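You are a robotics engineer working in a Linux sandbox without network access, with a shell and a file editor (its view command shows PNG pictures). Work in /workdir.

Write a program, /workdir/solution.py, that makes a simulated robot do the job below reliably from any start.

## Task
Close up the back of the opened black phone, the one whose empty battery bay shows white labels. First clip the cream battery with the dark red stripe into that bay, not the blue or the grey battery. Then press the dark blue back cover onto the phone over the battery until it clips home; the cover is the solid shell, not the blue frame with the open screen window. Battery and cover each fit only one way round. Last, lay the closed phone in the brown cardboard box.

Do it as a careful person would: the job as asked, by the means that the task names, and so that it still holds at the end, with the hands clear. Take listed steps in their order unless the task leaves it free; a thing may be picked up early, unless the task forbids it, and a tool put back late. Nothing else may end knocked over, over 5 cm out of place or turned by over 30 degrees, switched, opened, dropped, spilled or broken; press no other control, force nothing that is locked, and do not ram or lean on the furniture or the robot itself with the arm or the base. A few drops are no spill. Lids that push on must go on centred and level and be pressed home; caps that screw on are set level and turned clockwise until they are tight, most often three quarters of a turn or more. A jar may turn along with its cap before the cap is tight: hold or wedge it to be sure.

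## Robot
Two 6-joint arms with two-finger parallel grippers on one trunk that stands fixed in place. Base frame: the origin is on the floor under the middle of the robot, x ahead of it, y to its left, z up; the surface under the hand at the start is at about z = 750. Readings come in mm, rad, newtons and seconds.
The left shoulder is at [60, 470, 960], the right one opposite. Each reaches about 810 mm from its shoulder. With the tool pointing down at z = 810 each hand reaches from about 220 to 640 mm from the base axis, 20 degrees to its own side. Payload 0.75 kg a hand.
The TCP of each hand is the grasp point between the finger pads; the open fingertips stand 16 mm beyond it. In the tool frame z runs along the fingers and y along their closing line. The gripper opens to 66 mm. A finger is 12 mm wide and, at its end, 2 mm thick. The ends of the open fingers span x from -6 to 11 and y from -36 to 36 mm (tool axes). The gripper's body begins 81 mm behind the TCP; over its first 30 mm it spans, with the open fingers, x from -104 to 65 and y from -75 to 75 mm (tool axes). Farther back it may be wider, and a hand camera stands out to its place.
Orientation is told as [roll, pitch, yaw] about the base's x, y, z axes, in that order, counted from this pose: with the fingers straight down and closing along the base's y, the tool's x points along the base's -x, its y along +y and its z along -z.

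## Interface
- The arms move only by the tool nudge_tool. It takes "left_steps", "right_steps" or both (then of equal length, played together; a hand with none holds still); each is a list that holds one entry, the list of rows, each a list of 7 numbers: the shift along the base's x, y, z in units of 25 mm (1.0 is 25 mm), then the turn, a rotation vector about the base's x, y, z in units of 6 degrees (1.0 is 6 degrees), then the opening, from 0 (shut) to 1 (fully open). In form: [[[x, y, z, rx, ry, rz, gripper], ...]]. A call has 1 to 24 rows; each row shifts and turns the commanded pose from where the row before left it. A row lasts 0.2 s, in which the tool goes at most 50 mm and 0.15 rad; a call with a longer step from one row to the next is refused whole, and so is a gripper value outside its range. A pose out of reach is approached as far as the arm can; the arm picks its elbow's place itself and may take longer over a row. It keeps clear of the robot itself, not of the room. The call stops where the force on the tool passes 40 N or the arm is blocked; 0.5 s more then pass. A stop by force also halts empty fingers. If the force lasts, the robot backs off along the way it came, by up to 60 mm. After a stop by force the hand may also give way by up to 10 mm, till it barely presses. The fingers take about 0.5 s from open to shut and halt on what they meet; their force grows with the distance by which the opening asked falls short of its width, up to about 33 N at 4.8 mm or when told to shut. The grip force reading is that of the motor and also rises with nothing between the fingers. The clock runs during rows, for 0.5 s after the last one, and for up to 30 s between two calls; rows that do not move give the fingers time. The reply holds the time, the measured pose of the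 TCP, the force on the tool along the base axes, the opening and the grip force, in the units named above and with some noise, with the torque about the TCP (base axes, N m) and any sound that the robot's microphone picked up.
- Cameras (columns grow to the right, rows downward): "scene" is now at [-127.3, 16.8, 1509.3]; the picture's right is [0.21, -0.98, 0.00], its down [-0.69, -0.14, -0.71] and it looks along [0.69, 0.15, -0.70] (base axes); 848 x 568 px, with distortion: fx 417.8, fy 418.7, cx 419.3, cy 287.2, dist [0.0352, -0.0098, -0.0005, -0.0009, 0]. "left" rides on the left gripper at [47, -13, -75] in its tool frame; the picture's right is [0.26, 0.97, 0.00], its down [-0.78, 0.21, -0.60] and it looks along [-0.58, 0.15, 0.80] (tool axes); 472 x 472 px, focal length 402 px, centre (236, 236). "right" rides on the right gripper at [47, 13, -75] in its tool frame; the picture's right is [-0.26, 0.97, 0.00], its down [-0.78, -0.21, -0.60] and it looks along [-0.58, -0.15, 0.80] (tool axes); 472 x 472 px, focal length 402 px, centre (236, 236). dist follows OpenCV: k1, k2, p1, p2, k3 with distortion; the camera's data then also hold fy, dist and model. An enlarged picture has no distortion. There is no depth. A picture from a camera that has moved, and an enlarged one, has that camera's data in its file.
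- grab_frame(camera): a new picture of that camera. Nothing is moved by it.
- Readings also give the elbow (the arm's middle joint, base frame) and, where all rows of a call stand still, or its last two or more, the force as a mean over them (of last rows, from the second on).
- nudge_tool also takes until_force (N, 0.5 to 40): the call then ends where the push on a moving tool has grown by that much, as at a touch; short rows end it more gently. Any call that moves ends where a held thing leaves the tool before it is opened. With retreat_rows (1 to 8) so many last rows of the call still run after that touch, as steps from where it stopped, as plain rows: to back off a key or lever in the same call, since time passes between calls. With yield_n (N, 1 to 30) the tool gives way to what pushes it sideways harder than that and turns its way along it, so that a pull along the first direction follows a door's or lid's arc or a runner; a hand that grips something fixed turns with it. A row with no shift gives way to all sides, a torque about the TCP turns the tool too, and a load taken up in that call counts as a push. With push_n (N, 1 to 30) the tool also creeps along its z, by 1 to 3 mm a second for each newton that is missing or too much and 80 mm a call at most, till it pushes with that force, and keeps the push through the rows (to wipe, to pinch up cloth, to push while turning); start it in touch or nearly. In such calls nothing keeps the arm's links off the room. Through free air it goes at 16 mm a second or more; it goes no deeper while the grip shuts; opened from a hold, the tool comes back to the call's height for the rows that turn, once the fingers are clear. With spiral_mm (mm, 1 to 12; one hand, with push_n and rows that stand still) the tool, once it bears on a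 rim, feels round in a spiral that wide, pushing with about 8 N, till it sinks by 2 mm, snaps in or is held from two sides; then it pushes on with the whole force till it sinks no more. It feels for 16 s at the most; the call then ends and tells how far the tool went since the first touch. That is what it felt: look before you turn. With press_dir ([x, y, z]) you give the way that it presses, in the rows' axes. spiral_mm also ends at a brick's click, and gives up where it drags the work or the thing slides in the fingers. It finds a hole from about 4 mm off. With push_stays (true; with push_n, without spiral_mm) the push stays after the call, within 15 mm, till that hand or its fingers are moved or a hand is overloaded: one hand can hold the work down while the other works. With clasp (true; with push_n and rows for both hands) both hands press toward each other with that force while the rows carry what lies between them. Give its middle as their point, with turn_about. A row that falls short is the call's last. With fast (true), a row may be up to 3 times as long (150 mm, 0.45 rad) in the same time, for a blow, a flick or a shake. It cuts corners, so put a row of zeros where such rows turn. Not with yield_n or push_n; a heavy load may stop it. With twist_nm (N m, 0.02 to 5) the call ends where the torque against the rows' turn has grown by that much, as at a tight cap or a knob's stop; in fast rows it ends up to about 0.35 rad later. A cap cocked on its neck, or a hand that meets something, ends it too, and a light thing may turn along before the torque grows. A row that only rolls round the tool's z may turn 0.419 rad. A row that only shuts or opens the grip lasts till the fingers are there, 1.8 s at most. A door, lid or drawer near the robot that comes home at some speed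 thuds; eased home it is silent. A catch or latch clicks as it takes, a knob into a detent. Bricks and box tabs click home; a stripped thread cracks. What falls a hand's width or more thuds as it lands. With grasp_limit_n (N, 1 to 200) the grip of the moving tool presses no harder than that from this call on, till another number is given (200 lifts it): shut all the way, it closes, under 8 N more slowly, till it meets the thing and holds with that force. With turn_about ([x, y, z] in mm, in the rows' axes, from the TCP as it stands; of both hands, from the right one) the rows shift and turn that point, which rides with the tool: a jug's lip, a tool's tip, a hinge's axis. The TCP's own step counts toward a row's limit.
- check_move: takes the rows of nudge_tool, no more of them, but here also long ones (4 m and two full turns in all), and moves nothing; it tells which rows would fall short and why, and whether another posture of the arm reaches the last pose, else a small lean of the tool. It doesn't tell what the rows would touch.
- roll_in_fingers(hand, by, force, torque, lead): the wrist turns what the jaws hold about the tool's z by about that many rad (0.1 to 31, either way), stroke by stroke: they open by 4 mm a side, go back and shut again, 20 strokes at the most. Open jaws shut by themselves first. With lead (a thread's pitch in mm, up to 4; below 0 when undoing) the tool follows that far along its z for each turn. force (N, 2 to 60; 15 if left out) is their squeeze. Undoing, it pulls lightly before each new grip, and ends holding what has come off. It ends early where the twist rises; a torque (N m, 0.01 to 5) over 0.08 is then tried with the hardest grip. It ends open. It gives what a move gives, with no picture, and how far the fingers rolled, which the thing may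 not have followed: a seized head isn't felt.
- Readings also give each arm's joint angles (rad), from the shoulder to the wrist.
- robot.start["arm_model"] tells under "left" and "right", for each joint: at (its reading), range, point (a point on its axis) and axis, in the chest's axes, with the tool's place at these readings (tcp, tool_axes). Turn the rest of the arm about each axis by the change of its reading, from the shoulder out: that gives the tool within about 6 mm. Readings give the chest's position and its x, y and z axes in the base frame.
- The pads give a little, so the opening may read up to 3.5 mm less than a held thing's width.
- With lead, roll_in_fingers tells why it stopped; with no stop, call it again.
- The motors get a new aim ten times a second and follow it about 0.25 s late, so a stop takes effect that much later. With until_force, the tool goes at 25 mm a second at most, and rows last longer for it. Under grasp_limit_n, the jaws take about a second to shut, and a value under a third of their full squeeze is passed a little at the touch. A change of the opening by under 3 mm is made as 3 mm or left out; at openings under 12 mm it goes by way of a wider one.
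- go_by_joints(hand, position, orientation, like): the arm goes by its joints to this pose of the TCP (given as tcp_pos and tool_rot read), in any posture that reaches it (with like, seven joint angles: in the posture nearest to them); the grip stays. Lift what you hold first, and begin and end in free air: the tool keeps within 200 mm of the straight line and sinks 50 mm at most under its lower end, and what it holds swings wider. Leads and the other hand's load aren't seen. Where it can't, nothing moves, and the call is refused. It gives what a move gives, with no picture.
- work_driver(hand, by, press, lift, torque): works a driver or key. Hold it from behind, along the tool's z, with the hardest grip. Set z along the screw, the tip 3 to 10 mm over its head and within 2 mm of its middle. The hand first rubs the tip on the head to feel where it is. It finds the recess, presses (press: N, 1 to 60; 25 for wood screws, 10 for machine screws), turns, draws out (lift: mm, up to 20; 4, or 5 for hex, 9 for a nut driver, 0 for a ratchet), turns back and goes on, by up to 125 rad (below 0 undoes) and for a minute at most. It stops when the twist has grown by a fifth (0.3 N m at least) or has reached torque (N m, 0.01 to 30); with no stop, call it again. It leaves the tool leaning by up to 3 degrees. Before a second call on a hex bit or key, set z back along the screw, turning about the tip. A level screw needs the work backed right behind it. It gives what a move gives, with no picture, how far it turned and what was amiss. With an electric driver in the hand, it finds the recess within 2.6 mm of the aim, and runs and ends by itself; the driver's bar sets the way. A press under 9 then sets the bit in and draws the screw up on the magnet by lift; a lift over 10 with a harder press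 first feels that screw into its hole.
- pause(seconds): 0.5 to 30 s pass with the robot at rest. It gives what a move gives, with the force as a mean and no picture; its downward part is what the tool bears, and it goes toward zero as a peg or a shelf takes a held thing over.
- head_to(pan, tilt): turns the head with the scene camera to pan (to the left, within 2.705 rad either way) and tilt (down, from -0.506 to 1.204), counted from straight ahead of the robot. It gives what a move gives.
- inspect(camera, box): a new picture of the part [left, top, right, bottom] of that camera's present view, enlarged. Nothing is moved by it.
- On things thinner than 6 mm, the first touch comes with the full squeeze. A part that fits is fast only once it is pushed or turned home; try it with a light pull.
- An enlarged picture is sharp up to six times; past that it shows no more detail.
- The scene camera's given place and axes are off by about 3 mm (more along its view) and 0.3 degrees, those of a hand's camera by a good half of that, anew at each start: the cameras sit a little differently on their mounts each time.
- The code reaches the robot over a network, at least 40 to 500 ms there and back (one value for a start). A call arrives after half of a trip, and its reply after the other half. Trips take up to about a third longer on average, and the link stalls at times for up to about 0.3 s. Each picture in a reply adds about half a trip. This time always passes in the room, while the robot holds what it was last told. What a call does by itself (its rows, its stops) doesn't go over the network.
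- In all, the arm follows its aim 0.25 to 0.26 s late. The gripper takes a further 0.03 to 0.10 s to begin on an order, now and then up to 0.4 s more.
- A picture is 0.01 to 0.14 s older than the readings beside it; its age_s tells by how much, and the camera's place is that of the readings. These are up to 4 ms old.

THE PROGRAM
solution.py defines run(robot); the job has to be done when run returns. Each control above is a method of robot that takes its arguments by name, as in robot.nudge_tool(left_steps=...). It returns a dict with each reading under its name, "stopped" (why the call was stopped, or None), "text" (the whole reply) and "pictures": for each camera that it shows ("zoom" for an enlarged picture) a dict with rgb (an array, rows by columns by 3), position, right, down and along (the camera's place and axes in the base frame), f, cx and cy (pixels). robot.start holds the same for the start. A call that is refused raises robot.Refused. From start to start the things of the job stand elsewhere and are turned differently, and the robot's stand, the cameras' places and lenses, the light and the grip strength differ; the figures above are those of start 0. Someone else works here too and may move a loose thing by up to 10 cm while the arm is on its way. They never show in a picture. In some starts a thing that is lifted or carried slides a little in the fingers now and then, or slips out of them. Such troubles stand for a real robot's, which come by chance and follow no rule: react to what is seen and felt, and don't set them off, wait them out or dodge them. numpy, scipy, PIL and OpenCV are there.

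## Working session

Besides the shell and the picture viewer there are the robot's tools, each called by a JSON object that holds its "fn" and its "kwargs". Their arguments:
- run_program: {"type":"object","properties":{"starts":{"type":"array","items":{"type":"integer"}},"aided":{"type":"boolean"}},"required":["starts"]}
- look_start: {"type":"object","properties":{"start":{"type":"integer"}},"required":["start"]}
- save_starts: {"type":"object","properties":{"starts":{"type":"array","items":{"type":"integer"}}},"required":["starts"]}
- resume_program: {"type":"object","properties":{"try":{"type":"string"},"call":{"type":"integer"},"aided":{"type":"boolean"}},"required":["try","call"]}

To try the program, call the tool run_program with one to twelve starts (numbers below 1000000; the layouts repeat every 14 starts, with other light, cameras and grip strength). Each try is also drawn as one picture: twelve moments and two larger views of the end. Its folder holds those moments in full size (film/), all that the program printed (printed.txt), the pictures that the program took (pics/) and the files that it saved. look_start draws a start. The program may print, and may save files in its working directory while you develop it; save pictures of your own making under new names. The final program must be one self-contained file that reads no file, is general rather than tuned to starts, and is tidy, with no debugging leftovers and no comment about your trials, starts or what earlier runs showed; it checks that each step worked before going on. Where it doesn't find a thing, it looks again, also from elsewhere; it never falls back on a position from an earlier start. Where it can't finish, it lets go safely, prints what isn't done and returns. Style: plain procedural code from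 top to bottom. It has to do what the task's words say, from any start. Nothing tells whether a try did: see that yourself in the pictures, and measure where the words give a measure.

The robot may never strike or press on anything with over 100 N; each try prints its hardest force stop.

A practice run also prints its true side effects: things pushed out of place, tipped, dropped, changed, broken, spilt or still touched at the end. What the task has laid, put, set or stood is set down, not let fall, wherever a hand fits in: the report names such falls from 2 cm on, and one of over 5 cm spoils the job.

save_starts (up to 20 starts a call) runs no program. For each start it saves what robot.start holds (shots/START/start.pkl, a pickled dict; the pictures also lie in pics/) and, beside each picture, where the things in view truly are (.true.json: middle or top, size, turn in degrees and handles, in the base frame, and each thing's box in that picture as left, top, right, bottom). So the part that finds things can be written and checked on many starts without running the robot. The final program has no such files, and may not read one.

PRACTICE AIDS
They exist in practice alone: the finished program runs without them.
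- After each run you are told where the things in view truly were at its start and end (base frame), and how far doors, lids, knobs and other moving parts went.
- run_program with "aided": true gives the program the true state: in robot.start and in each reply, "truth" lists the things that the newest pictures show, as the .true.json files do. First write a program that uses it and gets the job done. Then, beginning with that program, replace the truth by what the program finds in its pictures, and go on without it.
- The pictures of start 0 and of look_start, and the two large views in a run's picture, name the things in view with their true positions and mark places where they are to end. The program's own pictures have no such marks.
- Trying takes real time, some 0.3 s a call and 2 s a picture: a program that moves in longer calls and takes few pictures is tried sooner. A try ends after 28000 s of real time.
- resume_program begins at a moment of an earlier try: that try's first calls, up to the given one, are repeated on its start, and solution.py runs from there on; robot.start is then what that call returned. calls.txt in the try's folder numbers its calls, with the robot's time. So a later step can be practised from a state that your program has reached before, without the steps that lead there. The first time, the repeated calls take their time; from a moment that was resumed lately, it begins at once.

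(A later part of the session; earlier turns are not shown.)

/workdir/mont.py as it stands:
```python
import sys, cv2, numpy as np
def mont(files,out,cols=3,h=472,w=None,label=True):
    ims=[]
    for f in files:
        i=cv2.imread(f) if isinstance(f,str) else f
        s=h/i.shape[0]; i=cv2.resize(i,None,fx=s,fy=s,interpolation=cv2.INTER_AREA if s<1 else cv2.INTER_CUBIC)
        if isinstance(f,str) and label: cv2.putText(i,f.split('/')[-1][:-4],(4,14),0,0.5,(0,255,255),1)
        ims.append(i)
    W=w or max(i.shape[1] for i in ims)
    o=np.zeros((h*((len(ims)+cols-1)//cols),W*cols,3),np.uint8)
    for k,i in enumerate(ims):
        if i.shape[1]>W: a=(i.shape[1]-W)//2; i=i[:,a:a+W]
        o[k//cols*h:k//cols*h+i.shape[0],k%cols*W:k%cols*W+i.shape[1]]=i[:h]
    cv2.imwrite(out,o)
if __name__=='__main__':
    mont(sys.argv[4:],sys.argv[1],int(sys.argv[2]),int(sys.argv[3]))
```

```bash
cd /workdir; ls runs/003_start0; cut -c1-190 runs/003_start0/printed.txt | sed 's/None \[\]//; s/ right / /' | head -102
```

```text
calls.txt
film
film.png
log.pkl
pics
printed.txt
solution.py
 left [ 330  300 1000] err [ 1.  -1.8  0.5] [0.29 0.69 0.11] F [10.7, -8.3, 3.9] [0.564, -0.096, 0.0, 1.883, 0.002, 1.368, 0.564] 1.5 
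go [320.  10. 850.] err [-2.4 -5.4  1.1] [-0.11  0.11 -0.11] F [-11.0, -20.1, 0.9] [1.073, 0.775, 0.0, 1.073, 0.0, 1.297, 1.075] 4.0 
still [320.  10. 850.] err [-2.2 -4.3  0.8] [-0.11  0.   -0.11] F [-9.1, -19.8, 1.0] [1.073, 0.777, 0.0, 1.07, 0.0, 1.297, 1.075] 5.2 
still [320.  10. 850.] err [-2.2 -4.   0.9] [ 0.    0.   -0.11] F [-9.3, -17.8, 1.3] [1.073, 0.777, 0.0, 1.07, 0.0, 1.297, 1.075] 6.4 
still [320.  10. 850.] err [-2.1 -3.8  0.9] [ 0.    0.   -0.11] F [-7.3, -16.0, 1.8] [1.075, 0.778, 0.0, 1.068, 0.0, 1.297, 1.075] 7.5 
still [320.  10. 850.] err [-1.6 -3.6  0.9] [ 0.    0.   -0.11] F [-7.2, -14.7, 2.1] [1.075, 0.778, 0.0, 1.068, 0.0, 1.297, 1.075] 8.7 
ax0 [322.  10. 850.] err [-3.4 -2.6  0.6] [ 0.11 -0.11 -0.11] F [-12.6, -21.8, -0.6] [1.075, 0.782, 0.0, 1.061, 0.0, 1.297, 1.075] 9.5 
ax0 [324.  10. 850.] err [-4.8 -2.   0.7] [ 0.23 -0.11 -0.11] F [-13.2, -21.9, -0.4] [1.073, 0.784, 0.0, 1.058, 0.0, 1.297, 1.075] 10.3 
ax0 [326.  10. 850.] err [-4.8 -1.2  0.9] [ 0.23 -0.23 -0.11] F [-12.9, -22.8, -0.3] [1.072, 0.789, 0.0, 1.047, 0.0, 1.302, 1.072] 11.1 
ax0 [328.  10. 850.] err [-3.9 -2.1  0.4] [ 0.23 -0.23 -0.11] F [-13.2, -22.4, 0.3] [1.066, 0.792, 0.0, 1.042, 0.0, 1.302, 1.066] 11.8 
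ax0 [330.  10. 850.] err [-4.4 -2.6  0.6] [ 0.23 -0.23 -0.11] F [-12.3, -22.4, -1.0] [1.063, 0.792, 0.0, 1.04, 0.0, 1.304, 1.065] 12.6 
ax0 [332.  10. 850.] err [-4.4 -2.1  0.4] [ 0.23 -0.23 -0.11] F [-13.6, -22.4, -1.0] [1.061, 0.799, 0.0, 1.028, 0.0, 1.311, 1.061] 13.4 
ax0 [330.  10. 850.] err [-2.3 -2.1  0.8] [ 0.23 -0.23 -0.11] F [-6.0, -11.5, 1.8] [1.061, 0.799, 0.0, 1.026, 0.0, 1.312, 1.061] 14.2 
ax0 [328.  10. 850.] err [-0.3 -2.   0.7] [ 0.23 -0.23 -0.11] F [-1.2, -4.8, 2.6] [1.061, 0.801, 0.0, 1.026, 0.0, 1.312, 1.061] 14.9 
ax0 [326.  10. 850.] err [ 0.5 -2.1 -1.3] [ 0.11 -0.11 -0.11] F [5.6, 8.0, 3.6] [1.063, 0.801, 0.0, 1.031, 0.0, 1.307, 1.063] 15.7 
ax0 [324.  10. 850.] err [-0.1 -1.5 -2.3] [-0.   -0.11 -0.11] F [5.5, 9.8, 2.0] [1.066, 0.801, 0.0, 1.035, 0.0, 1.306, 1.068] 16.5 
ax0 [322.  10. 850.] err [-1.2 -2.4 -6. ] [-0.29  0.11 -0.11] F [6.8, 13.1, 1.9] [1.072, 0.801, 0.0, 1.049, 0.0, 1.299, 1.072] 17.4 
ax0 [320.  10. 850.] err [-0.7 -2.5 -7. ] [-0.4   0.17 -0.06] F [8.1, 14.1, 1.9] [1.073, 0.801, 0.0, 1.052, 0.0, 1.297, 1.075] 18.2 
ax0 [318.  10. 850.] err [-1.3 -3.4 -9.2] [-0.8   0.29 -0.11] F [9.0, 17.2, 0.0] [1.077, 0.801, 0.0, 1.059, 0.0, 1.297, 1.079] 18.9 
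ax0 [316.  10. 850.] err [-0.8 -3.3 -9.9] [-0.8   0.4  -0.11] F [9.9, 16.6, 0.4] [1.079, 0.801, 0.0, 1.063, 0.0, 1.293, 1.08] 19.7 
ax0 [314.  10. 850.] err [ -1.2  -4.  -13.1] [-1.09  0.52 -0.11] F [11.1, 19.0, -1.1] [1.082, 0.799, 0.0, 1.073, 0.0, 1.288, 1.084] 20.6 
ax0 [312.  10. 850.] err [ -0.6  -4.4 -14.3] [-1.2   0.63 -0.11] F [10.5, 20.5, -1.9] [1.084, 0.799, 0.0, 1.079, 0.0, 1.286, 1.086] 21.4 
ax0 [310.  10. 850.] err [ -0.5  -4.1 -14.8] [-1.2   0.63 -0.11] F [11.5, 20.9, -2.0] [1.087, 0.799, 0.0, 1.082, 0.0, 1.285, 1.089] 22.2 
ax0 [308.  10. 850.] err [ -0.4  -4.7 -16.8] [-1.43  0.69 -0.11] F [12.2, 22.6, -2.5] [1.091, 0.799, 0.0, 1.091, 0.0, 1.281, 1.093] 22.9 
ax0 [310.  10. 850.] err [ -3.   -5.  -17.2] [-1.49  0.69 -0.11] F [2.0, 5.8, -4.4] [1.093, 0.799, 0.0, 1.093, 0.0, 1.281, 1.093] 23.7 
ax0 [312.  10. 850.] err [ -4.6  -5.1 -16.9] [-1.49  0.69 -0.11] F [-3.0, -3.0, -6.6] [1.091, 0.798, 0.0, 1.093, 0.0, 1.281, 1.091] 24.5 
ax0 [314.  10. 850.] err [ -4.7  -5.7 -16.4] [-1.37  0.69 -0.11] F [-2.0, -1.4, -4.1] [1.087, 0.798, 0.0, 1.091, 0.0, 1.281, 1.087] 25.2 
ax0 [316.  10. 850.] err [ -5.3  -5.3 -15.2] [-1.32  0.63 -0.11] F [-5.0, -9.4, -6.1] [1.086, 0.798, 0.0, 1.087, 0.0, 1.283, 1.086] 26.0 
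ax0 [318.  10. 850.] err [ -5.2  -4.1 -12.6] [-0.97  0.4  -0.11] F [-5.9, -10.7, -4.0] [1.082, 0.798, 0.0, 1.079, 0.0, 1.285, 1.084] 26.8 
ax0 [320.  10. 850.] err [-4.9 -3.7 -9.7] [-0.69  0.29 -0.11] F [-7.8, -12.3, -5.0] [1.08, 0.798, 0.0, 1.068, 0.0, 1.292, 1.08] 27.6 
ax1 [320.  12. 850.] err [-3.9 -3.9 -6.9] [-0.52  0.23 -0.11] F [-10.4, -16.0, -2.2] [1.079, 0.798, 0.0, 1.058, 0.0, 1.297, 1.08] 28.3 
ax1 [320.  14. 850.] err [-2.2 -2.9 -1.5] [-0.   -0.11 -0.11] F [-11.4, -20.3, -0.8] [1.079, 0.798, 0.0, 1.038, 0.0, 1.306, 1.08] 29.1 
ax1 [320.  16. 850.] err [-1.3 -3.3  0.4] [ 0.17 -0.17 -0.11] F [-11.9, -22.5, -0.5] [1.079, 0.799, 0.0, 1.026, 0.0, 1.311, 1.08] 29.9 
ax1 [320.  18. 850.] err [-1.1 -2.7  0.2] [ 0.17 -0.17 -0.11] F [-11.4, -23.8, -0.3] [1.08, 0.81, 0.0, 1.009, 0.0, 1.318, 1.082] 30.6 
ax1 [320.  20. 850.] err [-0.5 -3.6  0.1] [ 0.17 -0.17 -0.11] F [-12.5, -23.6, 0.1] [1.08, 0.815, 0.0, 0.998, 0.0, 1.323, 1.082] 31.4 
ax1 [320.  22. 850.] err [-0.2 -3.6  0.2] [ 0.17 -0.17 -0.11] F [-12.3, -23.9, -0.6] [1.082, 0.824, 0.0, 0.983, 0.0, 1.332, 1.084] 32.2 
ax1 [320.  20. 850.] err [-0.2 -1.4  0.2] [ 0.17 -0.17 -0.11] F [-4.3, -8.1, 1.4] [1.082, 0.826, 0.0, 0.983, 0.0, 1.332, 1.084] 33.0 
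ax1 [320.  18. 850.] err [-0.7 -0.3 -1.4] [ 0.11 -0.11 -0.11] F [5.3, 10.2, 3.8] [1.082, 0.824, 0.0, 0.988, 0.0, 1.328, 1.084] 33.8 
ax1 [320.  16. 850.] err [-1.9 -0.7 -5.4] [-0.29  0.11 -0.11] F [6.9, 13.7, 2.1] [1.082, 0.824, 0.0, 1.002, 0.0, 1.321, 1.084] 34.5 
ax1 [320.  14. 850.] err [ -3.2  -1.1 -10.1] [-0.8   0.34 -0.11] F [8.2, 18.1, 0.4] [1.082, 0.824, 0.0, 1.019, -0.002, 1.312, 1.084] 35.3 
ax1 [320.  12. 850.] err [ -3.6  -1.4 -12.6] [-1.03  0.4   0.  ] F [10.6, 19.8, -1.2] [1.082, 0.824, 0.0, 1.028, -0.002, 1.309, 1.082] 36.1 
ax1 [320.  10. 850.] err [ -4.3  -3.2 -17.9] [-1.49  0.69  0.01] F [11.2, 24.3, -2.6] [1.079, 0.824, 0.0, 1.047, -0.002, 1.302, 1.079] 36.9 
ax1 [320.   8. 850.] err [ -4.5  -3.6 -20.5] [-1.72  0.8  -0.1 ] F [12.8, 25.6, -3.7] [1.077, 0.82, 0.0, 1.063, -0.002, 1.293, 1.077] 37.6 
ax1 [320.   6. 850.] err [ -5.   -3.1 -19.7] [-1.72  0.8  -0.1 ] F [13.3, 26.2, -4.3] [1.077, 0.813, 0.0, 1.073, -0.002, 1.288, 1.077] 38.4 
ax1 [320.   4. 850.] err [ -5.5  -3.9 -19.7] [-1.72  0.8  -0.1 ] F [12.5, 25.2, -4.4] [1.075, 0.801, 0.0, 1.094, -0.002, 1.279, 1.075] 39.2 
ax1 [320.   2. 850.] err [ -4.6  -4.1 -19.5] [-1.72  0.8  -0.1 ] F [12.8, 24.3, -3.2] [1.072, 0.796, 0.0, 1.107, -0.002, 1.272, 1.073] 39.9 
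ax1 [320.   0. 850.] err [ -4.   -4.3 -19.4] [-1.72  0.8  -0.1 ] F [12.3, 25.1, -4.3] [1.068, 0.789, 0.0, 1.119, -0.002, 1.269, 1.07] 40.7 
ax1 [320.  -2. 850.] err [ -4.9  -3.9 -20.2] [-1.72  0.8  -0.1 ] F [12.1, 23.8, -3.8] [1.068, 0.784, 0.0, 1.131, -0.002, 1.26, 1.07] 41.5 
ax1 [320.   0. 850.] err [ -4.8  -5.9 -20. ] [-1.72  0.8  -0.1 ] F [2.2, 5.8, -5.1] [1.068, 0.784, 0.0, 1.131, -0.002, 1.26, 1.07] 42.3 
ax1 [320.   2. 850.] err [ -3.5  -6.1 -16.8] [-1.43  0.69 -0.11] F [-3.4, -7.1, -5.3] [1.068, 0.784, 0.0, 1.119, -0.002, 1.267, 1.07] 43.1 
ax1 [320.   4. 850.] err [ -2.2  -5.7 -13.2] [-1.09  0.52 -0.11] F [-5.3, -10.7, -3.8] [1.068, 0.784, 0.0, 1.108, -0.002, 1.271, 1.068] 43.9 
ax1 [320.   6. 850.] err [ -1.4  -5.6 -10.1] [-0.8   0.29 -0.11] F [-6.4, -11.9, -3.5] [1.068, 0.784, 0.0, 1.096, -0.002, 1.278, 1.07] 44.6 
ax1 [320.   8. 850.] err [-0.6 -4.3 -4.9] [-0.34  0.   -0.06] F [-8.7, -17.9, -2.5] [1.07, 0.784, 0.0, 1.079, -0.002, 1.286, 1.072] 45.4 
ax1 [320.  10. 850.] err [-0.9 -3.5 -1.9] [-0.   -0.11 -0.11] F [-10.4, -20.2, -1.4] [1.073, 0.784, 0.0, 1.066, -0.002, 1.292, 1.075] 46.2 
ax2 [320.  10. 852.] err [-1.1 -3.9 -2.9] [-0.17  0.   -0.06] F [-9.7, -19.7, -1.3] [1.073, 0.784, 0.0, 1.063, -0.002, 1.297, 1.075] 46.9 
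ax2 [320.  10. 854.] err [-1.2 -4.1 -4.8] [-0.17  0.   -0.06] F [-6.8, -12.6, -1.6] [1.073, 0.784, 0.0, 1.063, -0.002, 1.299, 1.075] 47.7 
ax2 [320.  10. 856.] err [-1.6 -4.6 -6.8] [-0.4   0.11 -0.11] F [-6.6, -13.3, -2.7] [1.073, 0.784, 0.0, 1.061, -0.002, 1.304, 1.075] 48.5 
ax2 [320.  10. 858.] err [-1.1 -3.8 -6.8] [-0.4   0.11 -0.11] F [-5.3, -11.5, -1.8] [1.073, 0.784, 0.0, 1.054, -0.002, 1.311, 1.075] 49.2 
ax2 [320.  10. 860.] err [-1.5 -4.3 -8.4] [-0.57  0.17 -0.11] F [-7.2, -15.0, -3.1] [1.073, 0.784, 0.0, 1.054, -0.002, 1.316, 1.075] 50.0 
ax2 [320.  10. 862.] err [-1.7 -4.4 -9.2] [-0.69  0.29 -0.11] F [-7.5, -14.6, -4.1] [1.073, 0.784, 0.0, 1.049, -0.002, 1.321, 1.075] 50.8 
ax2 [320.  10. 860.] err [-1.6 -4.  -7.1] [-0.57  0.17 -0.11] F [1.4, 1.0, 1.7] [1.075, 0.784, 0.0, 1.049, -0.002, 1.319, 1.075] 51.6 
ax2 [320.  10. 858.] err [-1.4 -3.  -5.2] [-0.29  0.11 -0.11] F [4.6, 8.4, 2.3] [1.075, 0.784, 0.0, 1.049, -0.002, 1.314, 1.075] 52.3 
ax2 [320.  10. 856.] err [-1.  -2.2 -3.4] [-0.11 -0.11 -0.06] F [4.4, 8.7, 3.4] [1.075, 0.784, 0.0, 1.049, -0.002, 1.309, 1.075] 53.1 
ax2 [320.  10. 854.] err [-0.9 -1.9 -1.6] [-0.   -0.11 -0.06] F [4.2, 7.3, 3.9] [1.075, 0.784, 0.0, 1.051, -0.002, 1.307, 1.075] 53.9 
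ax2 [320.  10. 852.] err [-0.5 -1.4  0.2] [ 0.06 -0.23 -0.11] F [4.1, 7.3, 4.2] [1.075, 0.784, 0.0, 1.051, -0.002, 1.304, 1.075] 54.7 
ax2 [320.  10. 850.] err [-0.6 -1.   1.3] [ 0.34 -0.29 -0.11] F [3.6, 6.6, 4.7] [1.075, 0.784, 0.0, 1.054, -0.002, 1.299, 1.075] 55.4 
ax2 [320.  10. 848.] err [-0.8 -1.2  1.8] [ 0.34 -0.29 -0.11] F [4.0, 6.1, 5.4] [1.075, 0.784, 0.0, 1.059, -0.002, 1.292, 1.075] 56.2 
ax2 [320.  10. 846.] err [-0.6 -0.8  3.6] [ 0.4  -0.29 -0.11] F [2.1, 2.1, 6.2] [1.075, 0.785, 0.0, 1.059, -0.002, 1.288, 1.075] 57.0 
ax2 [320.  10. 844.] err [-0.5 -0.6  4.8] [ 0.52 -0.4  -0.11] F [2.1, 2.5, 5.2] [1.075, 0.785, 0.0, 1.061, -0.002, 1.285, 1.075] 57.8 
ax2 [320.  10. 842.] err [-0.4 -0.8  4.4] [ 0.4  -0.4  -0.11] F [-0.4, -2.3, 5.4] [1.075, 0.789, 0.0, 1.061, -0.002, 1.281, 1.075] 58.5 
ax2 [320.  10. 840.] err [-0.3 -0.2  5.2] [ 0.52 -0.4  -0.11] F [0.1, -0.1, 5.2] [1.075, 0.791, 0.0, 1.061, -0.002, 1.278, 1.075] 59.3 
ax2 [320.  10. 838.] err [-0.7 -0.7  4.8] [ 0.52 -0.4  -0.11] F [2.2, 4.8, 5.6] [1.075, 0.792, 0.0, 1.07, -0.002, 1.271, 1.075] 60.1 
ax2 [320.  10. 840.] err [-0.8 -0.8  2.5] [ 0.52 -0.4  -0.11] F [-5.5, -11.4, 1.7] [1.075, 0.792, 0.0, 1.07, -0.002, 1.271, 1.075] 60.9 
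ax2 [320.  10. 842.] err [-1.4 -1.3  0.6] [ 0.29 -0.29  0.  ] F [-6.2, -12.6, 0.2] [1.075, 0.792, 0.0, 1.07, -0.002, 1.274, 1.075] 61.6 
ax2 [320.  10. 844.] err [-1.5 -2.5 -1.6] [ 0.   -0.11  0.  ] F [-6.6, -13.1, -0.8] [1.075, 0.792, 0.0, 1.068, -0.002, 1.279, 1.075] 62.4 
ax2 [320.  10. 846.] err [-1.6 -2.6 -3.5] [-0.11 -0.11 -0.  ] F [-5.0, -10.1, -1.2] [1.075, 0.792, 0.0, 1.068, -0.002, 1.281, 1.075] 63.2 
ax2 [320.  10. 848.] err [-2.3 -3.4 -5.4] [-0.29  0.    0.  ] F [-8.0, -15.8, -1.5] [1.075, 0.792, 0.0, 1.068, -0.002, 1.286, 1.075] 64.0 
ax2 [320.  10. 850.] err [-2.6 -3.9 -6.9] [-0.57  0.17  0.  ] F [-8.1, -15.5, -2.9] [1.075, 0.792, 0.0, 1.066, -0.002, 1.293, 1.075] 64.8 
yaw [320.  10. 850.] err [-2.7 -3.7 -6.7] [-0.52  0.17 -0.21] F [-5.2, -9.8, -0.7] [1.075, 0.792, 0.0, 1.065, 0.0, 1.293, 1.07] 65.6 
yaw [320.  10. 850.] err [-2.7 -4.2 -6.1] [-0.69  0.16 -0.37] F [-1.7, -4.2, -0.3] [1.075, 0.792, 0.0, 1.063, -0.002, 1.299, 1.065] 66.5 
yaw [320.  10. 850.] err [-2.4 -3.8 -6.1] [-0.58  0.1  -0.58] F [-4.3, -9.5, -3.1] [1.075, 0.792, 0.0, 1.063, -0.002, 1.297, 1.061] 67.2 
yaw [320.  10. 850.] err [-2.4 -3.5 -5.8] [-0.52  0.1  -0.28] F [5.9, 11.5, 1.2] [1.075, 0.792, 0.0, 1.063, -0.002, 1.295, 1.045] 68.0 
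yaw [320.  10. 850.] err [-2.6 -3.8 -5.8] [-0.58  0.21 -0.61] F [-9.2, -16.7, -1.3] [1.075, 0.792, 0.0, 1.063, -0.002, 1.297, 1.042] 68.8 
yaw [320.  10. 850.] err [-2.6 -3.4 -5.8] [-0.52  0.14 -0.02] F [2.3, 4.6, 1.8] [1.075, 0.792, 0.0, 1.063, 0.0, 1.295, 1.025] 69.5 
yaw [320.  10. 850.] err [-2.7 -3.8 -5.7] [-0.58  0.2   0.02] F [-8.1, -16.0, -2.6] [1.075, 0.792, 0.0, 1.063, -0.002, 1.299, 1.031] 70.3 
yaw [320.  10. 850.] err [-2.8 -3.6 -5.6] [-0.52  0.21  0.41] F [-2.7, -4.2, -0.3] [1.075, 0.792, 0.0, 1.061, 0.0, 1.297, 1.035] 71.1 
yaw [320.  10. 850.] err [-2.8 -3.5 -5.5] [-0.52  0.27  0.22] F [-2.6, -4.4, -0.2] [1.075, 0.792, 0.0, 1.061, 0.0, 1.297, 1.045] 71.9 
yaw [320.  10. 850.] err [-2.8 -3.6 -5.3] [-0.52  0.28  0.49] F [-8.4, -14.8, -1.9] [1.075, 0.792, 0.0, 1.059, 0.0, 1.299, 1.049] 72.8 
yaw [320.  10. 850.] err [-2.3 -3.3 -4.2] [-0.52  0.22  0.36] F [-2.1, -5.6, -0.5] [1.075, 0.792, 0.0, 1.056, -0.002, 1.302, 1.059] 73.5 
yaw [320.  10. 850.] err [-1.9 -2.6 -4.2] [-0.4   0.11  0.29] F [1.0, 1.0, 0.3] [1.075, 0.792, 0.0, 1.056, 0.0, 1.299, 1.07] 74.3 
yaw [320.  10. 850.] err [-1.7 -2.7 -4.2] [-0.4   0.12  0.21] F [-2.0, -4.8, 0.2] [1.075, 0.794, 0.0, 1.056, -0.002, 1.299, 1.08] 75.1 
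yaw [320.  10. 850.] err [-1.6 -2.8 -4.2] [-0.4   0.01  0.2 ] F [-3.1, -5.2, -0.1] [1.075, 0.794, 0.0, 1.056, -0.002, 1.299, 1.089] 75.9 
yaw [320.  10. 850.] err [-1.5 -2.8 -4.2] [-0.4   0.01  0.24] F [-2.6, -4.8, -0.3] [1.075, 0.794, 0.0, 1.056, -0.003, 1.299, 1.1] 76.6 
yaw [320.  10. 850.] err [-1.4 -2.8 -4.1] [-0.4   0.01  0.28] F [-3.0, -5.5, 0.2] [1.075, 0.794, 0.0, 1.056, -0.003, 1.299, 1.107] 77.4 
yaw [320.  10. 850.] err [-1.6 -2.7 -4.1] [-0.41 -0.1   0.09] F [-7.0, -15.6, -1.0] [1.075, 0.794, 0.0, 1.054, -0.003, 1.3, 1.117] 78.2 
yaw [320.  10. 850.] err [-1.6 -2.7 -4. ] [-0.52 -0.09  0.08] F [-8.1, -15.9, -2.1] [1.075, 0.794, 0.0, 1.054, -0.003, 1.3, 1.127] 79.0 
yaw [320.  10. 850.] err [-1.6 -2.6 -3.9] [-0.52 -0.09 -0.31] F [-3.2, -7.7, -0.8] [1.077, 0.794, 0.0, 1.054, -0.003, 1.3, 1.126] 79.7 
yaw [320.  10. 850.] err [-1.6 -2.6 -3.9] [-0.52 -0.09 -0.52] F [3.1, 7.4, 1.3] [1.077, 0.794, 0.0, 1.054, -0.003, 1.3, 1.121] 80.5 
yaw [320.  10. 850.] err [-1.6 -2.6 -3.9] [-0.52 -0.1  -0.16] F [-1.8, -1.5, 0.8] [1.077, 0.794, 0.0, 1.054, -0.005, 1.3, 1.107] 81.3 
yaw [320.  10. 850.] err [-1.6 -2.6 -4. ] [-0.52 -0.05 -0.49] F [3.7, 6.2, 1.9] [1.077, 0.794, 0.0, 1.054, -0.005, 1.3, 1.103] 82.0 
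yaw [320.  10. 850.] err [-1.7 -2.6 -4.1] [-0.52 -0.11 -0.3 ] F [4.3, 6.6, 2.4] [1.077, 0.794, 0.0, 1.054, -0.005, 1.3, 1.091] 82.8 
yaw [320.  10. 850.] err [-1.7 -2.6 -4.2] [-0.52 -0.11 -0.57] F [-1.7, -5.0, 0.9] [1.077, 0.794, 0.0, 1.054, -0.005, 1.3, 1.087] 83.6 
```

```bash
cd /workdir; cat > kin.py <<'EOF'
import numpy as np
from scipy.spatial.transform import Rotation as Rot
D=np.diag([-1.,1,-1])
J=[0,1,3,4,5,6]
def pose(r,h): return np.array(r[h+'_tcp_pos']), Rot.from_euler('xyz',r[h+'_tool_rot']).as_matrix()@D
def fk(m,q,chest=np.array([0,0,960.])):
    R=np.eye(3); t=np.zeros(3); A=[];P=[]
    for k,j in enumerate(J):
        a=np.array(m['axis'][j]); a/=np.linalg.norm(a); p=np.array(m['point'][j])
        A.append(R@a); P.append(R@p+t)
        Rj=Rot.from_rotvec(a*(q[k]-m['at'][j])).as_matrix()
        t=t+R@(p-Rj@p); R=R@Rj
    tcp=R@np.array(m['tcp'])+t
    Rt=R@Rot.from_matrix(np.array(m['tool_axes']).T).as_matrix()
    Jm=np.array([np.r_[np.cross(a,tcp-p),a] for a,p in zip(A,P)]).T
    return tcp+chest,Rt,Jm
def ik(m,p,R,q):
    q=np.array(q,float)
    for i in range(20):
        p0,R0,Jm=fk(m,q)
        e=np.r_[p-p0,Rot.from_matrix(R@R0.T).as_rotvec()]
        d=np.linalg.solve(Jm,e); q+=d
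        if abs(d).max()<1e-7: break
    return q
EOF
python3 -c "
from kin import *
import pickle
np.set_printoptions(suppress=True,linewidth=200,precision=1)
M,L=pickle.load(open('runs/003_start0/log.pkl','rb'))
prev=None
for tag,h,(p,R),r in L[1:78]:
    q=np.array(r[h+'_joint angles'])[J]
    pm,Rm=pose(r,h)
    qm=ik(M[h],pm,Rm,q); qc=ik(M[h],p,R,q)
    if prev is None: prev=qm
    print(tag,'cmd-meas',(qc-qm)*1000,'moved',(qm-prev)*1000,'fkerr',fk(M[h],q)[0]-pm)
    prev=qm
"
```

```text
go cmd-meas [  1.2  23.5 -40.4  -0.8  14.2  -0.6] moved [0. 0. 0. 0. 0. 0.] fkerr [ 0.4  0.2 -0.2]
still cmd-meas [ -0.1  19.6 -34.1   1.   12.7  -2.4] moved [ 1.3  3.9 -6.3 -1.8  1.4  1.8] fkerr [ 0.5 -0.4 -0.1]
still cmd-meas [ -0.1  20.1 -34.6  -0.   14.5  -2. ] moved [-0.1 -0.5  0.5  1.  -1.8 -0.4] fkerr [ 0.5 -0.7 -0.2]
still cmd-meas [ -0.1  19.2 -32.9  -0.   13.7  -2.1] moved [ 0.   0.9 -1.7 -0.   0.8  0. ] fkerr [-0.3  0.  -0.2]
still cmd-meas [  0.6  17.5 -29.7  -0.   12.2  -1.4] moved [-0.6  1.7 -3.2 -0.   1.5 -0.6] fkerr [-0.8 -0.2 -0.2]
ax0 cmd-meas [ -3.5  19.4 -34.4   0.8  17.7  -5.7] moved [ 0.9  2.1 -3.  -0.8 -1.9  1.1] fkerr [-0.3  0.2 -0. ]
ax0 cmd-meas [ -5.9  21.7 -38.5  -0.2  21.2  -7.8] moved [-0.8  1.8 -3.7  1.   0.2 -1.1] fkerr [ 0.4 -0.4 -0.4]
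ax0 cmd-meas [ -7.2  20.  -34.6   1.7  20.   -9.6] moved [ -1.9   5.9 -11.8  -1.8   4.9  -1.4] fkerr [-0.4 -0.1 -0.1]
ax0 cmd-meas [ -4.9  21.1 -38.5   1.6  22.8  -7.3] moved [-5.5  3.1 -4.1  0.   1.  -5.5] fkerr [0.  0.2 0.2]
ax0 cmd-meas [ -5.3  24.4 -44.1   1.6  25.1  -7.7] moved [-2.9  1.  -2.6  0.   1.6 -2.9] fkerr [ 0.1 -0.   0.6]
ax0 cmd-meas [ -5.7  22.6 -41.3   1.6  24.2  -8. ] moved [ -2.8   6.2 -11.    0.    4.8  -2.8] fkerr [-0.4 -0.   0.5]
ax0 cmd-meas [ -2.3  18.5 -32.1   1.6  19.1  -4.7] moved [-0.2 -0.2 -0.9  0.   1.2 -0.2] fkerr [-0.4  0.3  0.6]
ax0 cmd-meas [  0.7  13.7 -23.4   1.6  15.2  -1.7] moved [ 0.1  0.5 -0.6 -0.   0.1  0.1] fkerr [-0.5 -0.  -0.4]
ax0 cmd-meas [  2.4   7.7 -19.1   0.8  14.1   0.2] moved [ 1.5  1.7  3.7  0.8 -2.7  1.3] fkerr [-0.4  0.3  0.2]
ax0 cmd-meas [  0.5   4.  -15.5   1.8  12.5  -1.9] moved [ 5.  -0.5  4.4 -1.  -2.1  5.3] fkerr [ 0.3 -0.3  0. ]
ax0 cmd-meas [ -0.1  -0.1 -20.5   0.7  15.3  -2.2] moved [ 3.8  0.  12.7  1.2 -6.5  3.5] fkerr [-0.7 -0.1 -0.3]
ax0 cmd-meas [  0.8  -3.9 -16.8   0.7  13.2  -0.4] moved [ 2.4 -0.3  4.  -0.1 -1.5  1.4] fkerr [ 0.1 -0.1 -0.2]
ax0 cmd-meas [  0.   -8.1 -16.6   2.3  10.1  -2.5] moved [ 4.   0.2  7.4 -1.6 -0.4  5.4] fkerr [-0.1  0.1  0. ]
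ax0 cmd-meas [  1.4 -11.2 -13.4   0.4   8.9  -0.6] moved [ 1.9 -0.9  4.2  1.9 -2.3  1.3] fkerr [ 0.3  0.2 -0.4]
ax0 cmd-meas [  1.2 -16.3 -14.8   1.   10.2  -1. ] moved [ 3.5  1.3  8.8 -0.5 -4.7  3.6] fkerr [0.5 0.2 1. ]
ax0 cmd-meas [  2.8 -19.8 -12.5   0.    8.6   0.9] moved [ 1.6 -0.4  4.9  0.9 -1.9  1.3] fkerr [ 0.3 -0.1  0.5]
ax0 cmd-meas [  2.7 -21.8 -10.6  -0.    8.7   0.8] moved [ 3.4 -1.9  5.3  0.1 -3.4  3.3] fkerr [ 0.5 -0.2  0.2]
ax0 cmd-meas [  3.  -25.7 -10.3   0.9   8.3   0.9] moved [ 2.9  0.2  6.7 -0.9 -2.9  3.2] fkerr [-0.4 -0.2 -0.4]
ax0 cmd-meas [ -1.1 -21.1 -20.5   1.3  13.   -3.4] moved [ 0.9 -0.9  3.2 -0.5 -1.4  1. ] fkerr [-1.   0.  -0.5]
ax0 cmd-meas [ -3.7 -17.2 -26.6   1.4  15.3  -5.9] moved [-0.7 -0.  -1.  -0.   1.  -0.7] fkerr [-0.4 -0.2 -0.3]
ax0 cmd-meas [ -3.  -12.7 -33.4   0.5  19.3  -5. ] moved [-4.  -0.7 -0.5  0.8 -0.6 -4.2] fkerr [-0.1 -0.1 -0.3]
ax0 cmd-meas [ -4.4 -10.2 -33.9   1.   18.6  -6.6] moved [-1.8  1.4 -6.8 -0.5  4.1 -1.6] fkerr [-0.7 -0.1 -0.3]
ax0 cmd-meas [ -5.5  -5.3 -33.9   1.8  20.9  -8. ] moved [-2.1 -0.9 -7.5 -0.8  1.2 -1.8] fkerr [-0.  -0.6 -0.7]
ax0 cmd-meas [ -5.2   0.9 -35.4   1.3  21.6  -7.5] moved [-3.6 -2.2 -6.1  0.5  2.9 -3.7] fkerr [-0.5  0.1 -0.4]
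ax1 cmd-meas [ -3.2   6.  -35.2   0.7  19.4  -5.3] moved [ -0.3   2.5 -14.4   0.5   8.8  -0.4] fkerr [-0.2 -0.3 -0.4]
ax1 cmd-meas [ -1.7  14.6 -32.6   1.8  19.   -4.1] moved [  0.2  -1.  -16.9  -1.1   7.1   0.5] fkerr [-0.1  0.  -0. ]
ax1 cmd-meas [  0.3  19.3 -35.1   1.3  19.9  -2. ] moved [ -0.3   3.  -12.2   0.5   6.1  -0.4] fkerr [0.1 0.4 1. ]
ax1 cmd-meas [  0.1  16.7 -30.9   1.3  18.3  -2.2] moved [  1.9  10.5 -19.2  -0.    8.7   1.9] fkerr [ 0.4 -0.1  0.1]
ax1 cmd-meas [  1.8  19.1 -35.9   1.3  20.8  -0.5] moved [ -0.    5.6 -10.3   0.    4.6  -0. ] fkerr [0.5 0.  0.7]
ax1 cmd-meas [  2.3  18.9 -35.2   1.3  20.4  -0. ] moved [  1.2   8.4 -16.2  -0.    7.8   1.2] fkerr [-0.2 -0.3  0. ]
ax1 cmd-meas [  0.4   9.9 -18.2   1.3  12.3  -1.9] moved [ 0.2  0.8 -1.5 -0.   0.7  0.2] fkerr [-0.3 -0.7 -1.1]
ax1 cmd-meas [ -1.2   3.6 -11.6   0.9  10.7  -3.4] moved [-0.1 -1.7  8.6  0.4 -5.6 -0.2] fkerr [ 0.  -0.1  0.1]
ax1 cmd-meas [ -2.7  -4.1 -10.8   0.6   9.6  -4.8] moved [-0.2 -0.2 14.2  0.3 -5.9 -0.3] fkerr [0.1 0.2 0.1]
ax1 cmd-meas [ -4.7 -14.   -8.3   1.3   7.2  -6.9] moved [ 0.3  2.2 12.1 -0.7 -4.5  0.4] fkerr [ 0.4 -0.2 -0.1]
ax1 cmd-meas [ -5.4 -18.7  -8.3   2.4   7.8  -6. ] moved [-1.  -3.  14.5 -1.1 -7.4 -2.7] fkerr [-0.2  0.4 -0.2]
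ax1 cmd-meas [ -4.8 -25.3 -14.4   1.8  11.1  -5.1] moved [-2.4 -0.8 20.2  0.6 -9.9 -2.6] fkerr [ 0.1 -0.1 -0.3]
ax1 cmd-meas [ -4.8 -30.7 -13.4   1.9  11.1  -7.1] moved [-1.7 -2.  13.  -0.1 -6.5  0.3] fkerr [ 0.1 -0.3 -0.1]
ax1 cmd-meas [ -6.1 -30.7 -11.    1.9   8.6  -8.4] moved [-0.5 -7.4 11.3 -0.  -3.9 -0.5] fkerr [0.2 0.3 0.1]
ax1 cmd-meas [ -6.2 -27.1 -18.1   2.   12.1  -8.6] moved [ -1.6 -10.8  20.6  -0.1  -9.8  -1.6] fkerr [0.3 0.1 0.6]
ax1 cmd-meas [ -4.6 -28.  -15.8   2.1  10.8  -7. ] moved [-3.4 -6.2 11.1 -0.1 -4.9 -3.4] fkerr [-0.1 -0.  -0.6]
ax1 cmd-meas [ -3.5 -28.4 -14.8   2.2  10.2  -5.9] moved [-2.9 -6.5 12.1 -0.1 -5.5 -2.9] fkerr [ 0.2 -0.7 -0.3]
ax1 cmd-meas [ -5.3 -29.4 -16.1   2.2  12.4  -7.8] moved [ 0.  -6.  14.2 -0.  -8.2  0. ] fkerr [ 0.5 -0.1 -0.2]
ax1 cmd-meas [ -3.3 -22.4 -28.4   2.2  17.8  -5.8] moved [-0.2 -0.1 -0.5 -0.   0.6 -0.2] fkerr [ 0.4 -0.1 -0.4]
ax1 cmd-meas [ -0.8 -15.4 -30.1   1.5  17.8  -3.1] moved [ -0.7   0.  -11.4   0.7   6.1  -0.9] fkerr [ 0.2  0.  -0.3]
ax1 cmd-meas [  1.1  -8.9 -29.4   1.3  17.3  -1.2] moved [ -0.1   0.6 -14.    0.3   6.7  -0.1] fkerr [ 0.1 -0.2 -0.8]
ax1 cmd-meas [  1.8  -1.5 -32.3   2.4  19.2  -0.8] moved [  1.   -0.2 -10.6  -1.1   4.5   1.4] fkerr [ 0.3 -0.5 -0.5]
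ax1 cmd-meas [  1.8   6.6 -29.4   3.   17.6  -0.1] moved [  1.8  -0.9 -16.6  -0.6   8.    1. ] fkerr [ 0.1 -0.3 -0.8]
ax1 cmd-meas [  1.   13.2 -31.5   1.8  19.2  -1.5] moved [  2.6   0.8 -11.9   1.2   4.9   3.2] fkerr [ 0.2 -0.2 -0.1]
ax2 cmd-meas [  1.1  11.  -30.8   1.5  17.1  -0.3] moved [-0.1 -0.1 -3.3  0.3  7.  -1.2] fkerr [ 0.3  0.1 -0.2]
ax2 cmd-meas [  1.1   9.9 -35.1   1.5  22.6  -0.3] moved [-0.  -1.   1.6 -0.  -0.6 -0. ] fkerr [ 0.2 -0.1 -0.3]
ax2 cmd-meas [  0.9   6.6 -35.9   1.6  22.2  -1.5] moved [ 0.3  1.1 -2.  -0.1  5.4  1.3] fkerr [0.4 0.1 0.3]
ax2 cmd-meas [  1.    2.9 -28.8   1.6  18.8  -1.4] moved [-0.1  1.6 -9.9  0.   8.3 -0.1] fkerr [ 0.2 -0.2  0.3]
ax2 cmd-meas [  0.6   1.2 -31.3   2.2  19.8  -2. ] moved [ 0.4 -0.5 -0.5 -0.6  4.1  0.5] fkerr [ 0.1 -0.6 -0.1]
ax2 cmd-meas [  0.6  -1.  -29.9   1.3  17.9  -1.7] moved [-0.1  0.1 -4.4  0.8  7.  -0.3] fkerr [ 0.5 -0.2  0.2]
ax2 cmd-meas [  0.1   1.8 -27.9   2.2  15.8  -2.4] moved [ 0.5 -0.7  1.  -0.8 -3.   0.7] fkerr [-0.4  0.3  0. ]
ax2 cmd-meas [  0.1   3.8 -25.    0.6  15.9  -2. ] moved [ 0.   0.1  0.1  1.5 -5.1 -0.4] fkerr [-0.1  0.2  0.1]
ax2 cmd-meas [ -0.7   5.8 -22.6   2.8  16.   -2.4] moved [ 0.8  0.2  0.4 -2.2 -5.1  0.4] fkerr [-0.   0.2  0.3]
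ax2 cmd-meas [ -0.4   7.9 -20.3   1.8  13.4  -1.9] moved [-0.2  0.1  0.6  1.  -2.4 -0.5] fkerr [-0.2 -0.2 -0. ]
ax2 cmd-meas [ -0.7   8.8 -15.8   3.2   9.8  -3.5] moved [ 0.3  1.3 -1.8 -1.3 -1.3  1.6] fkerr [-0.3 -0.2  0.2]
ax2 cmd-meas [ -0.7  12.8 -19.6   1.6  14.5  -3.1] moved [-0.  -1.8  6.4  1.5 -9.6 -0.4] fkerr [-0.1 -0.4  0.2]
ax2 cmd-meas [ -0.8  14.5 -21.1   1.6  14.2  -3.2] moved [ 0.1  0.6  4.1 -0.  -4.7  0.2] fkerr [ 0.1 -0.2  0.2]
ax2 cmd-meas [ -0.7  15.4 -16.7   1.1   9.8  -2.9] moved [-0.1  1.4 -1.9  0.5 -0.4 -0.3] fkerr [ 0.2 -0.  -0.1]
ax2 cmd-meas [ -1.   18.2 -17.7   2.   10.8  -3.5] moved [ 0.3 -0.4  3.5 -0.9 -5.8  0.5] fkerr [ 0.1 -0.2  0.1]
ax2 cmd-meas [ -1.   16.8 -16.6   3.    9.2  -3.8] moved [ 0.   3.7  1.3 -1.  -3.2  0.3] fkerr [0.2 0.3 0.4]
ax2 cmd-meas [ -1.   16.9 -14.    2.    8.3  -3.5] moved [ 0.   2.4 -0.3  1.  -3.9 -0.3] fkerr [0.3 0.1 0.5]
ax2 cmd-meas [ -1.2  19.1 -19.4   2.   11.6  -3.8] moved [ 0.2  0.3  7.7 -0.  -8.1  0.2] fkerr [ 0.1 -0.6 -0.3]
ax2 cmd-meas [ -1.3  16.8 -23.1   2.   17.6  -3.8] moved [ 0.1 -0.2  1.4 -0.  -1.2  0.1] fkerr [ 0.2 -0.5  0. ]
ax2 cmd-meas [ -1.9  13.8 -24.    2.1  17.   -2.5] moved [ 0.6  0.5 -1.4 -0.1  5.3 -1.4] fkerr [ 0.5 -0.5 -0.1]
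ax2 cmd-meas [ -0.9  10.9 -26.2   1.8  16.2  -1.4] moved [-1.   0.5 -0.2  0.3  5.6 -1.1] fkerr [0.4 0.3 0.7]
ax2 cmd-meas [ -1.3   7.8 -26.9   2.8  18.3  -2.1] moved [ 0.4  0.8 -1.8 -1.   2.8  0.7] fkerr [0.3 0.1 0.6]
ax2 cmd-meas [ -1.6   6.9 -31.8   2.5  20.5  -2.3] moved [ 0.3 -1.4  2.4  0.4  2.7  0.2] fkerr [0.5 0.  0.5]
ax2 cmd-meas [ -1.6   2.8 -29.3   2.2  16.2  -2.2] moved [-0.   1.8 -5.1  0.3  9.1 -0.1] fkerr [ 0.4 -0.2  0.6]
```

```bash
cd /workdir; cat > dev.py <<'EOF'
import numpy as np, cv2, pickle
from kin import *
np.set_printoptions(suppress=True,linewidth=200,precision=2)
def Rz(y,p=0,r=0): return Rot.from_euler('z',y,degrees=True).as_matrix()@Rot.from_euler('y',p,degrees=True).as_matrix()@Rot.from_euler('x',r,degrees=True).as_matrix()@D
def proj(c,P):
    d=np.array(P)-c['position']; z=d@c['along']
    return np.stack([c['cx']+c['f']*(d@c['right'])/z, c['cy']+c['f']*(d@c['down'])/z],-1)
class Dev:
    def __init__(s,robot):
        s.robot=robot; s.r=robot.start; s.C={h:pose(robot.start,h) for h in ('left','right')}; s.g={'left':1.,'right':1.}; s.LOG=[]; s.PICS=[]
        s.T={}
        s.truth(robot.start)
    def truth(s,r):
        for t in r.get('truth') or []:
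            if 'centre' in t: s.T[t['name']]=t
    def move(s,h,p,R,g=None,tag='',hold=0,step=25,**kw):
        if g is not None: s.g[h]=g
        g=s.g[h]
        p0,R0=s.C[h]
        d=np.array(p)-p0; w=Rot.from_matrix(R@R0.T).as_rotvec()
        n=int(min(24-hold,max(1,np.ceil(np.linalg.norm(d)/step),np.ceil(np.linalg.norm(w)/0.12))))
        row=list(d/n/25)+list(np.degrees(w)/n/6)+[g]
        r=s.r=s.robot.nudge_tool(**{h+'_steps':[[row]*n+[[0]*6+[g]]*hold]},**kw)
        s.C[h]=(np.array(p,float),R)
        pm,Rm=pose(r,h)
        print(tag,h,np.round(p,1),'err',np.round(pm-p,1),np.round(np.degrees(Rot.from_matrix(Rm@R.T).as_rotvec()),2),'F',r[h+'_contact_force'],r[h+'_opening'],r['time'],r['stopped'],extra(r))
        s.LOG.append((tag,h,s.C[h],{k:v for k,v in r.items() if k!='pictures'}))
        return r
    def zoom(s,cam,box,tag=''):
        r=s.robot.inspect(camera=cam,box=[int(round(b)) for b in box]); s.truth(r)
        s.PICS.append((tag,cam,r['pictures']['zoom'],{k:v for k,v in s.r.items() if k!='pictures'},dict(s.T)))
        return r['pictures']['zoom']
    def grab(s,cam,tag=''):
        r=s.robot.grab_frame(camera=cam); s.truth(r)
        s.PICS.append((tag,cam,r['pictures'][cam],{k:v for k,v in s.r.items() if k!='pictures'},dict(s.T)))
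        return r['pictures'][cam]
    def save(s):
        pickle.dump((s.robot.start.get('arm_model'),s.LOG,s.PICS),open('log.pkl','wb'))
def extra(r):
    keys=set(r)
    return [l for l in r['text'].split('\n') if l.split(':')[0] not in keys and 'joints allow' not in l]
EOF
cat > solution.py <<'EOF'
import sys; sys.path.insert(0,'/workdir')
from dev import *
def run(robot):
    d=Dev(robot)
    d.move('left',[300,350,1000],Rz(0))
    ph=np.array(d.T['opened keypad phone']['centre']); yaw=d.T['opened keypad phone']['yaw']-90
    for dy,off in [(0,-10),(180,-10),(90,0),(-90,0)]:
        Rm=Rz(yaw+dy); f=-Rm[:,0]
        d.move('right',ph+[0,0,120],Rz((yaw+dy)/2))
        d.move('right',ph+f*off+[0,0,90],Rm)
        d.move('right',ph+f*off+[0,0,60],Rm)
        d.grab('right','phone')
        for b in [[118,0,354,236],[118,118,354,354]]: d.zoom('right',b,'phone')
    d.save()
EOF
```

```text
(no output)
```

{"fn": "run_program", "kwargs": {"starts": [13], "aided": true}}

```text
start 13: the program ran to its end; ended at 32 s after 25 calls; force stops 0; side effects: none; picture: runs/004_start13/film.png
truly, at the start (base frame, mm): opened keypad phone middle [330.0, 14.0, 756.0], turned 89.0 degrees; box for repaired phones top [505.0, 11.0, 757.0], turned -87.0 degrees; phone back cover middle [350.0, 200.0, 781.0], turned 90.0 degrees; solder wire spool middle [366.0, 200.0, 763.0], turned 90.0 degrees; cream phone battery middle [350.0, -50.0, 788.0], turned 90.0 degrees; hot air station flex middle [465.0, 167.0, 760.0]; small transformer middle [354.0, -51.0, 767.0], turned 90.0 degrees; grey phone battery middle [495.0, 250.0, 753.0], turned 172.0 degrees; hot air station plug middle [460.0, 400.0, 783.0], turned 90.0 degrees; hot air heat knob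 middle [419.0, -202.0, 808.0], turned to -0.0 degrees (shut -120.0, open 120.0); blue phone battery middle [555.0, 225.0, 753.0], turned -160.0 degrees; hot air switch middle [424.0, -245.0, 807.0], turned to 12.0 degrees (shut 12.0, open -12.0); hot air station middle [495.0, -216.0, 817.0], turned -90.0 degrees; box for repaired phones middle [506.0, 11.0, 785.0], turned -87.0 degrees; cream socket adaptor middle [689.0, 283.0, 841.0], turned 80.0 degrees; charging hub plug middle [460.0, 497.0, 783.0], turned 90.0 degrees
truly, at the end (base frame, mm): opened keypad phone middle [330.0, 14.0, 756.0], turned 89.0 degrees; cream phone battery middle [350.0, -50.0, 788.0], turned 90.0 degrees; small transformer middle [354.0, -51.0, 767.0], turned 90.0 degrees; box for repaired phones middle [506.0, 11.0, 785.0], turned -87.0 degrees; phone back cover middle [350.0, 200.0, 781.0], turned 90.0 degrees; solder wire spool middle [366.0, 200.0, 763.0], turned 90.0 degrees; hot air station flex middle [465.0, 167.0, 760.0]; hot air heat knob middle [419.0, -202.0, 808.0], turned to -0.0 degrees (shut -120.0, open 120.0); hot air station plug middle [460.0, 400.0, 783.0], turned 90.0 degrees; hot air handpiece middle [534.0, -138.0, 795.0], turned -180.0 degrees; hot air cradle middle [543.0, -138.0, 780.0], turned 90.0 degrees; hot air switch middle [424.0, -245.0, 807.0], turned to 12.0 degrees (shut 12.0, open -12.0); hot air station middle [495.0, -216.0, 817.0], turned -90.0 degrees; green flux lid middle [280.0, 530.0, 771.0], turned 90.0 degrees; charging hub plug middle [460.0, 497.0, 783.0], turned 90.0 degrees; grey phone battery middle [495.0, 250.0, 753.0], turned 172.0 degrees
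truly, parts that move: hot air heat knob turns from -120 (shut) to 120 (open) degrees: -0 at the start, -0 to -0 on the way, -0 at the end; hot air switch turns from 12 (shut) to -12 (open) degrees: 12 at the start, 12 to 12 on the way, 12 at the end
 left [ 300  350 1000] err [ 1.9 -2.7 -0.2] [ 0.23  0.86 -0.  ] F [9.8, -5.6, 2.5] 66.1 2.1 None []
 right [330.  14. 876.] err [-4.2 -7.6  2.1] [-0.29  0.12  0.21] F [-13.2, -21.8, -1.3] 66.1 4.5 None []
 right [320.   14.2 846. ] err [ 0.2 -3.   7.9] [ 0.79 -0.53  0.09] F [4.3, 5.9, 5.7] 66.1 5.5 None []
 right [320.   14.2 816. ] err [-0.2 -3.3  6.2] [ 0.8  -0.41  0.09] F [3.2, 6.4, 5.5] 66.1 6.6 None []
 right [330.  14. 876.] err [ -5.1  -4.3 -10. ] [-1.35  2.08 -0.43] F [-6.8, -12.3, -4.6] 66.1 10.6 None []
 right [340.   13.8 846. ] err [-2.7 -2.7  6.6] [-1.82  0.72 -0.28] F [-0.5, 0.2, 4.3] 66.1 14.0 None []
 right [340.   13.8 816. ] err [-2.6 -2.6  7.5] [-1.71  0.72 -0.17] F [4.4, 7.2, 5.1] 66.1 15.1 None []
 right [330.  14. 876.] err [ -1.4  -4.4 -16.3] [-0.92  1.75  0.18] F [14.3, 24.5, -2.6] 66.1 20.3 None []
 right [330.  14. 846.] err [-2.5 -3.   4.7] [ 0.03  1.49 -0.42] F [4.2, 7.8, 5.6] 66.1 22.3 None []
 right [330.  14. 816.] err [-2.6 -3.   7.1] [ 0.26  1.43 -0.19] F [3.4, 7.0, 6.1] 66.1 23.3 None []
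 right [330.  14. 876.] err [ -4.   -8.2 -19.9] [-2.27  0.58  0.39] F [-1.4, -2.8, -7.5] 66.1 28.6 None []
 right [330.  14. 846.] err [-2.  -3.9  5.4] [-1.33 -0.67  0.31] F [-0.7, -2.0, 3.7] 66.1 30.6 None []
 right [330.  14. 816.] err [-2.8 -3.2  7.8] [-1.1  -0.78  0.19] F [3.9, 5.7, 5.6] 66.1 31.6 None []
```

```bash
cd /workdir; python3 -c "
from mont import *
import pickle
M,L,P=pickle.load(open('runs/004_start13/log.pkl','rb'))
g=lambda i: (255*(P[i][2]['rgb'][...,::-1]/255.)**0.6).astype(np.uint8)
mont([g(i) for i in range(12)],'tmp/a.png',3,400)"
```

```text
(no output)
```

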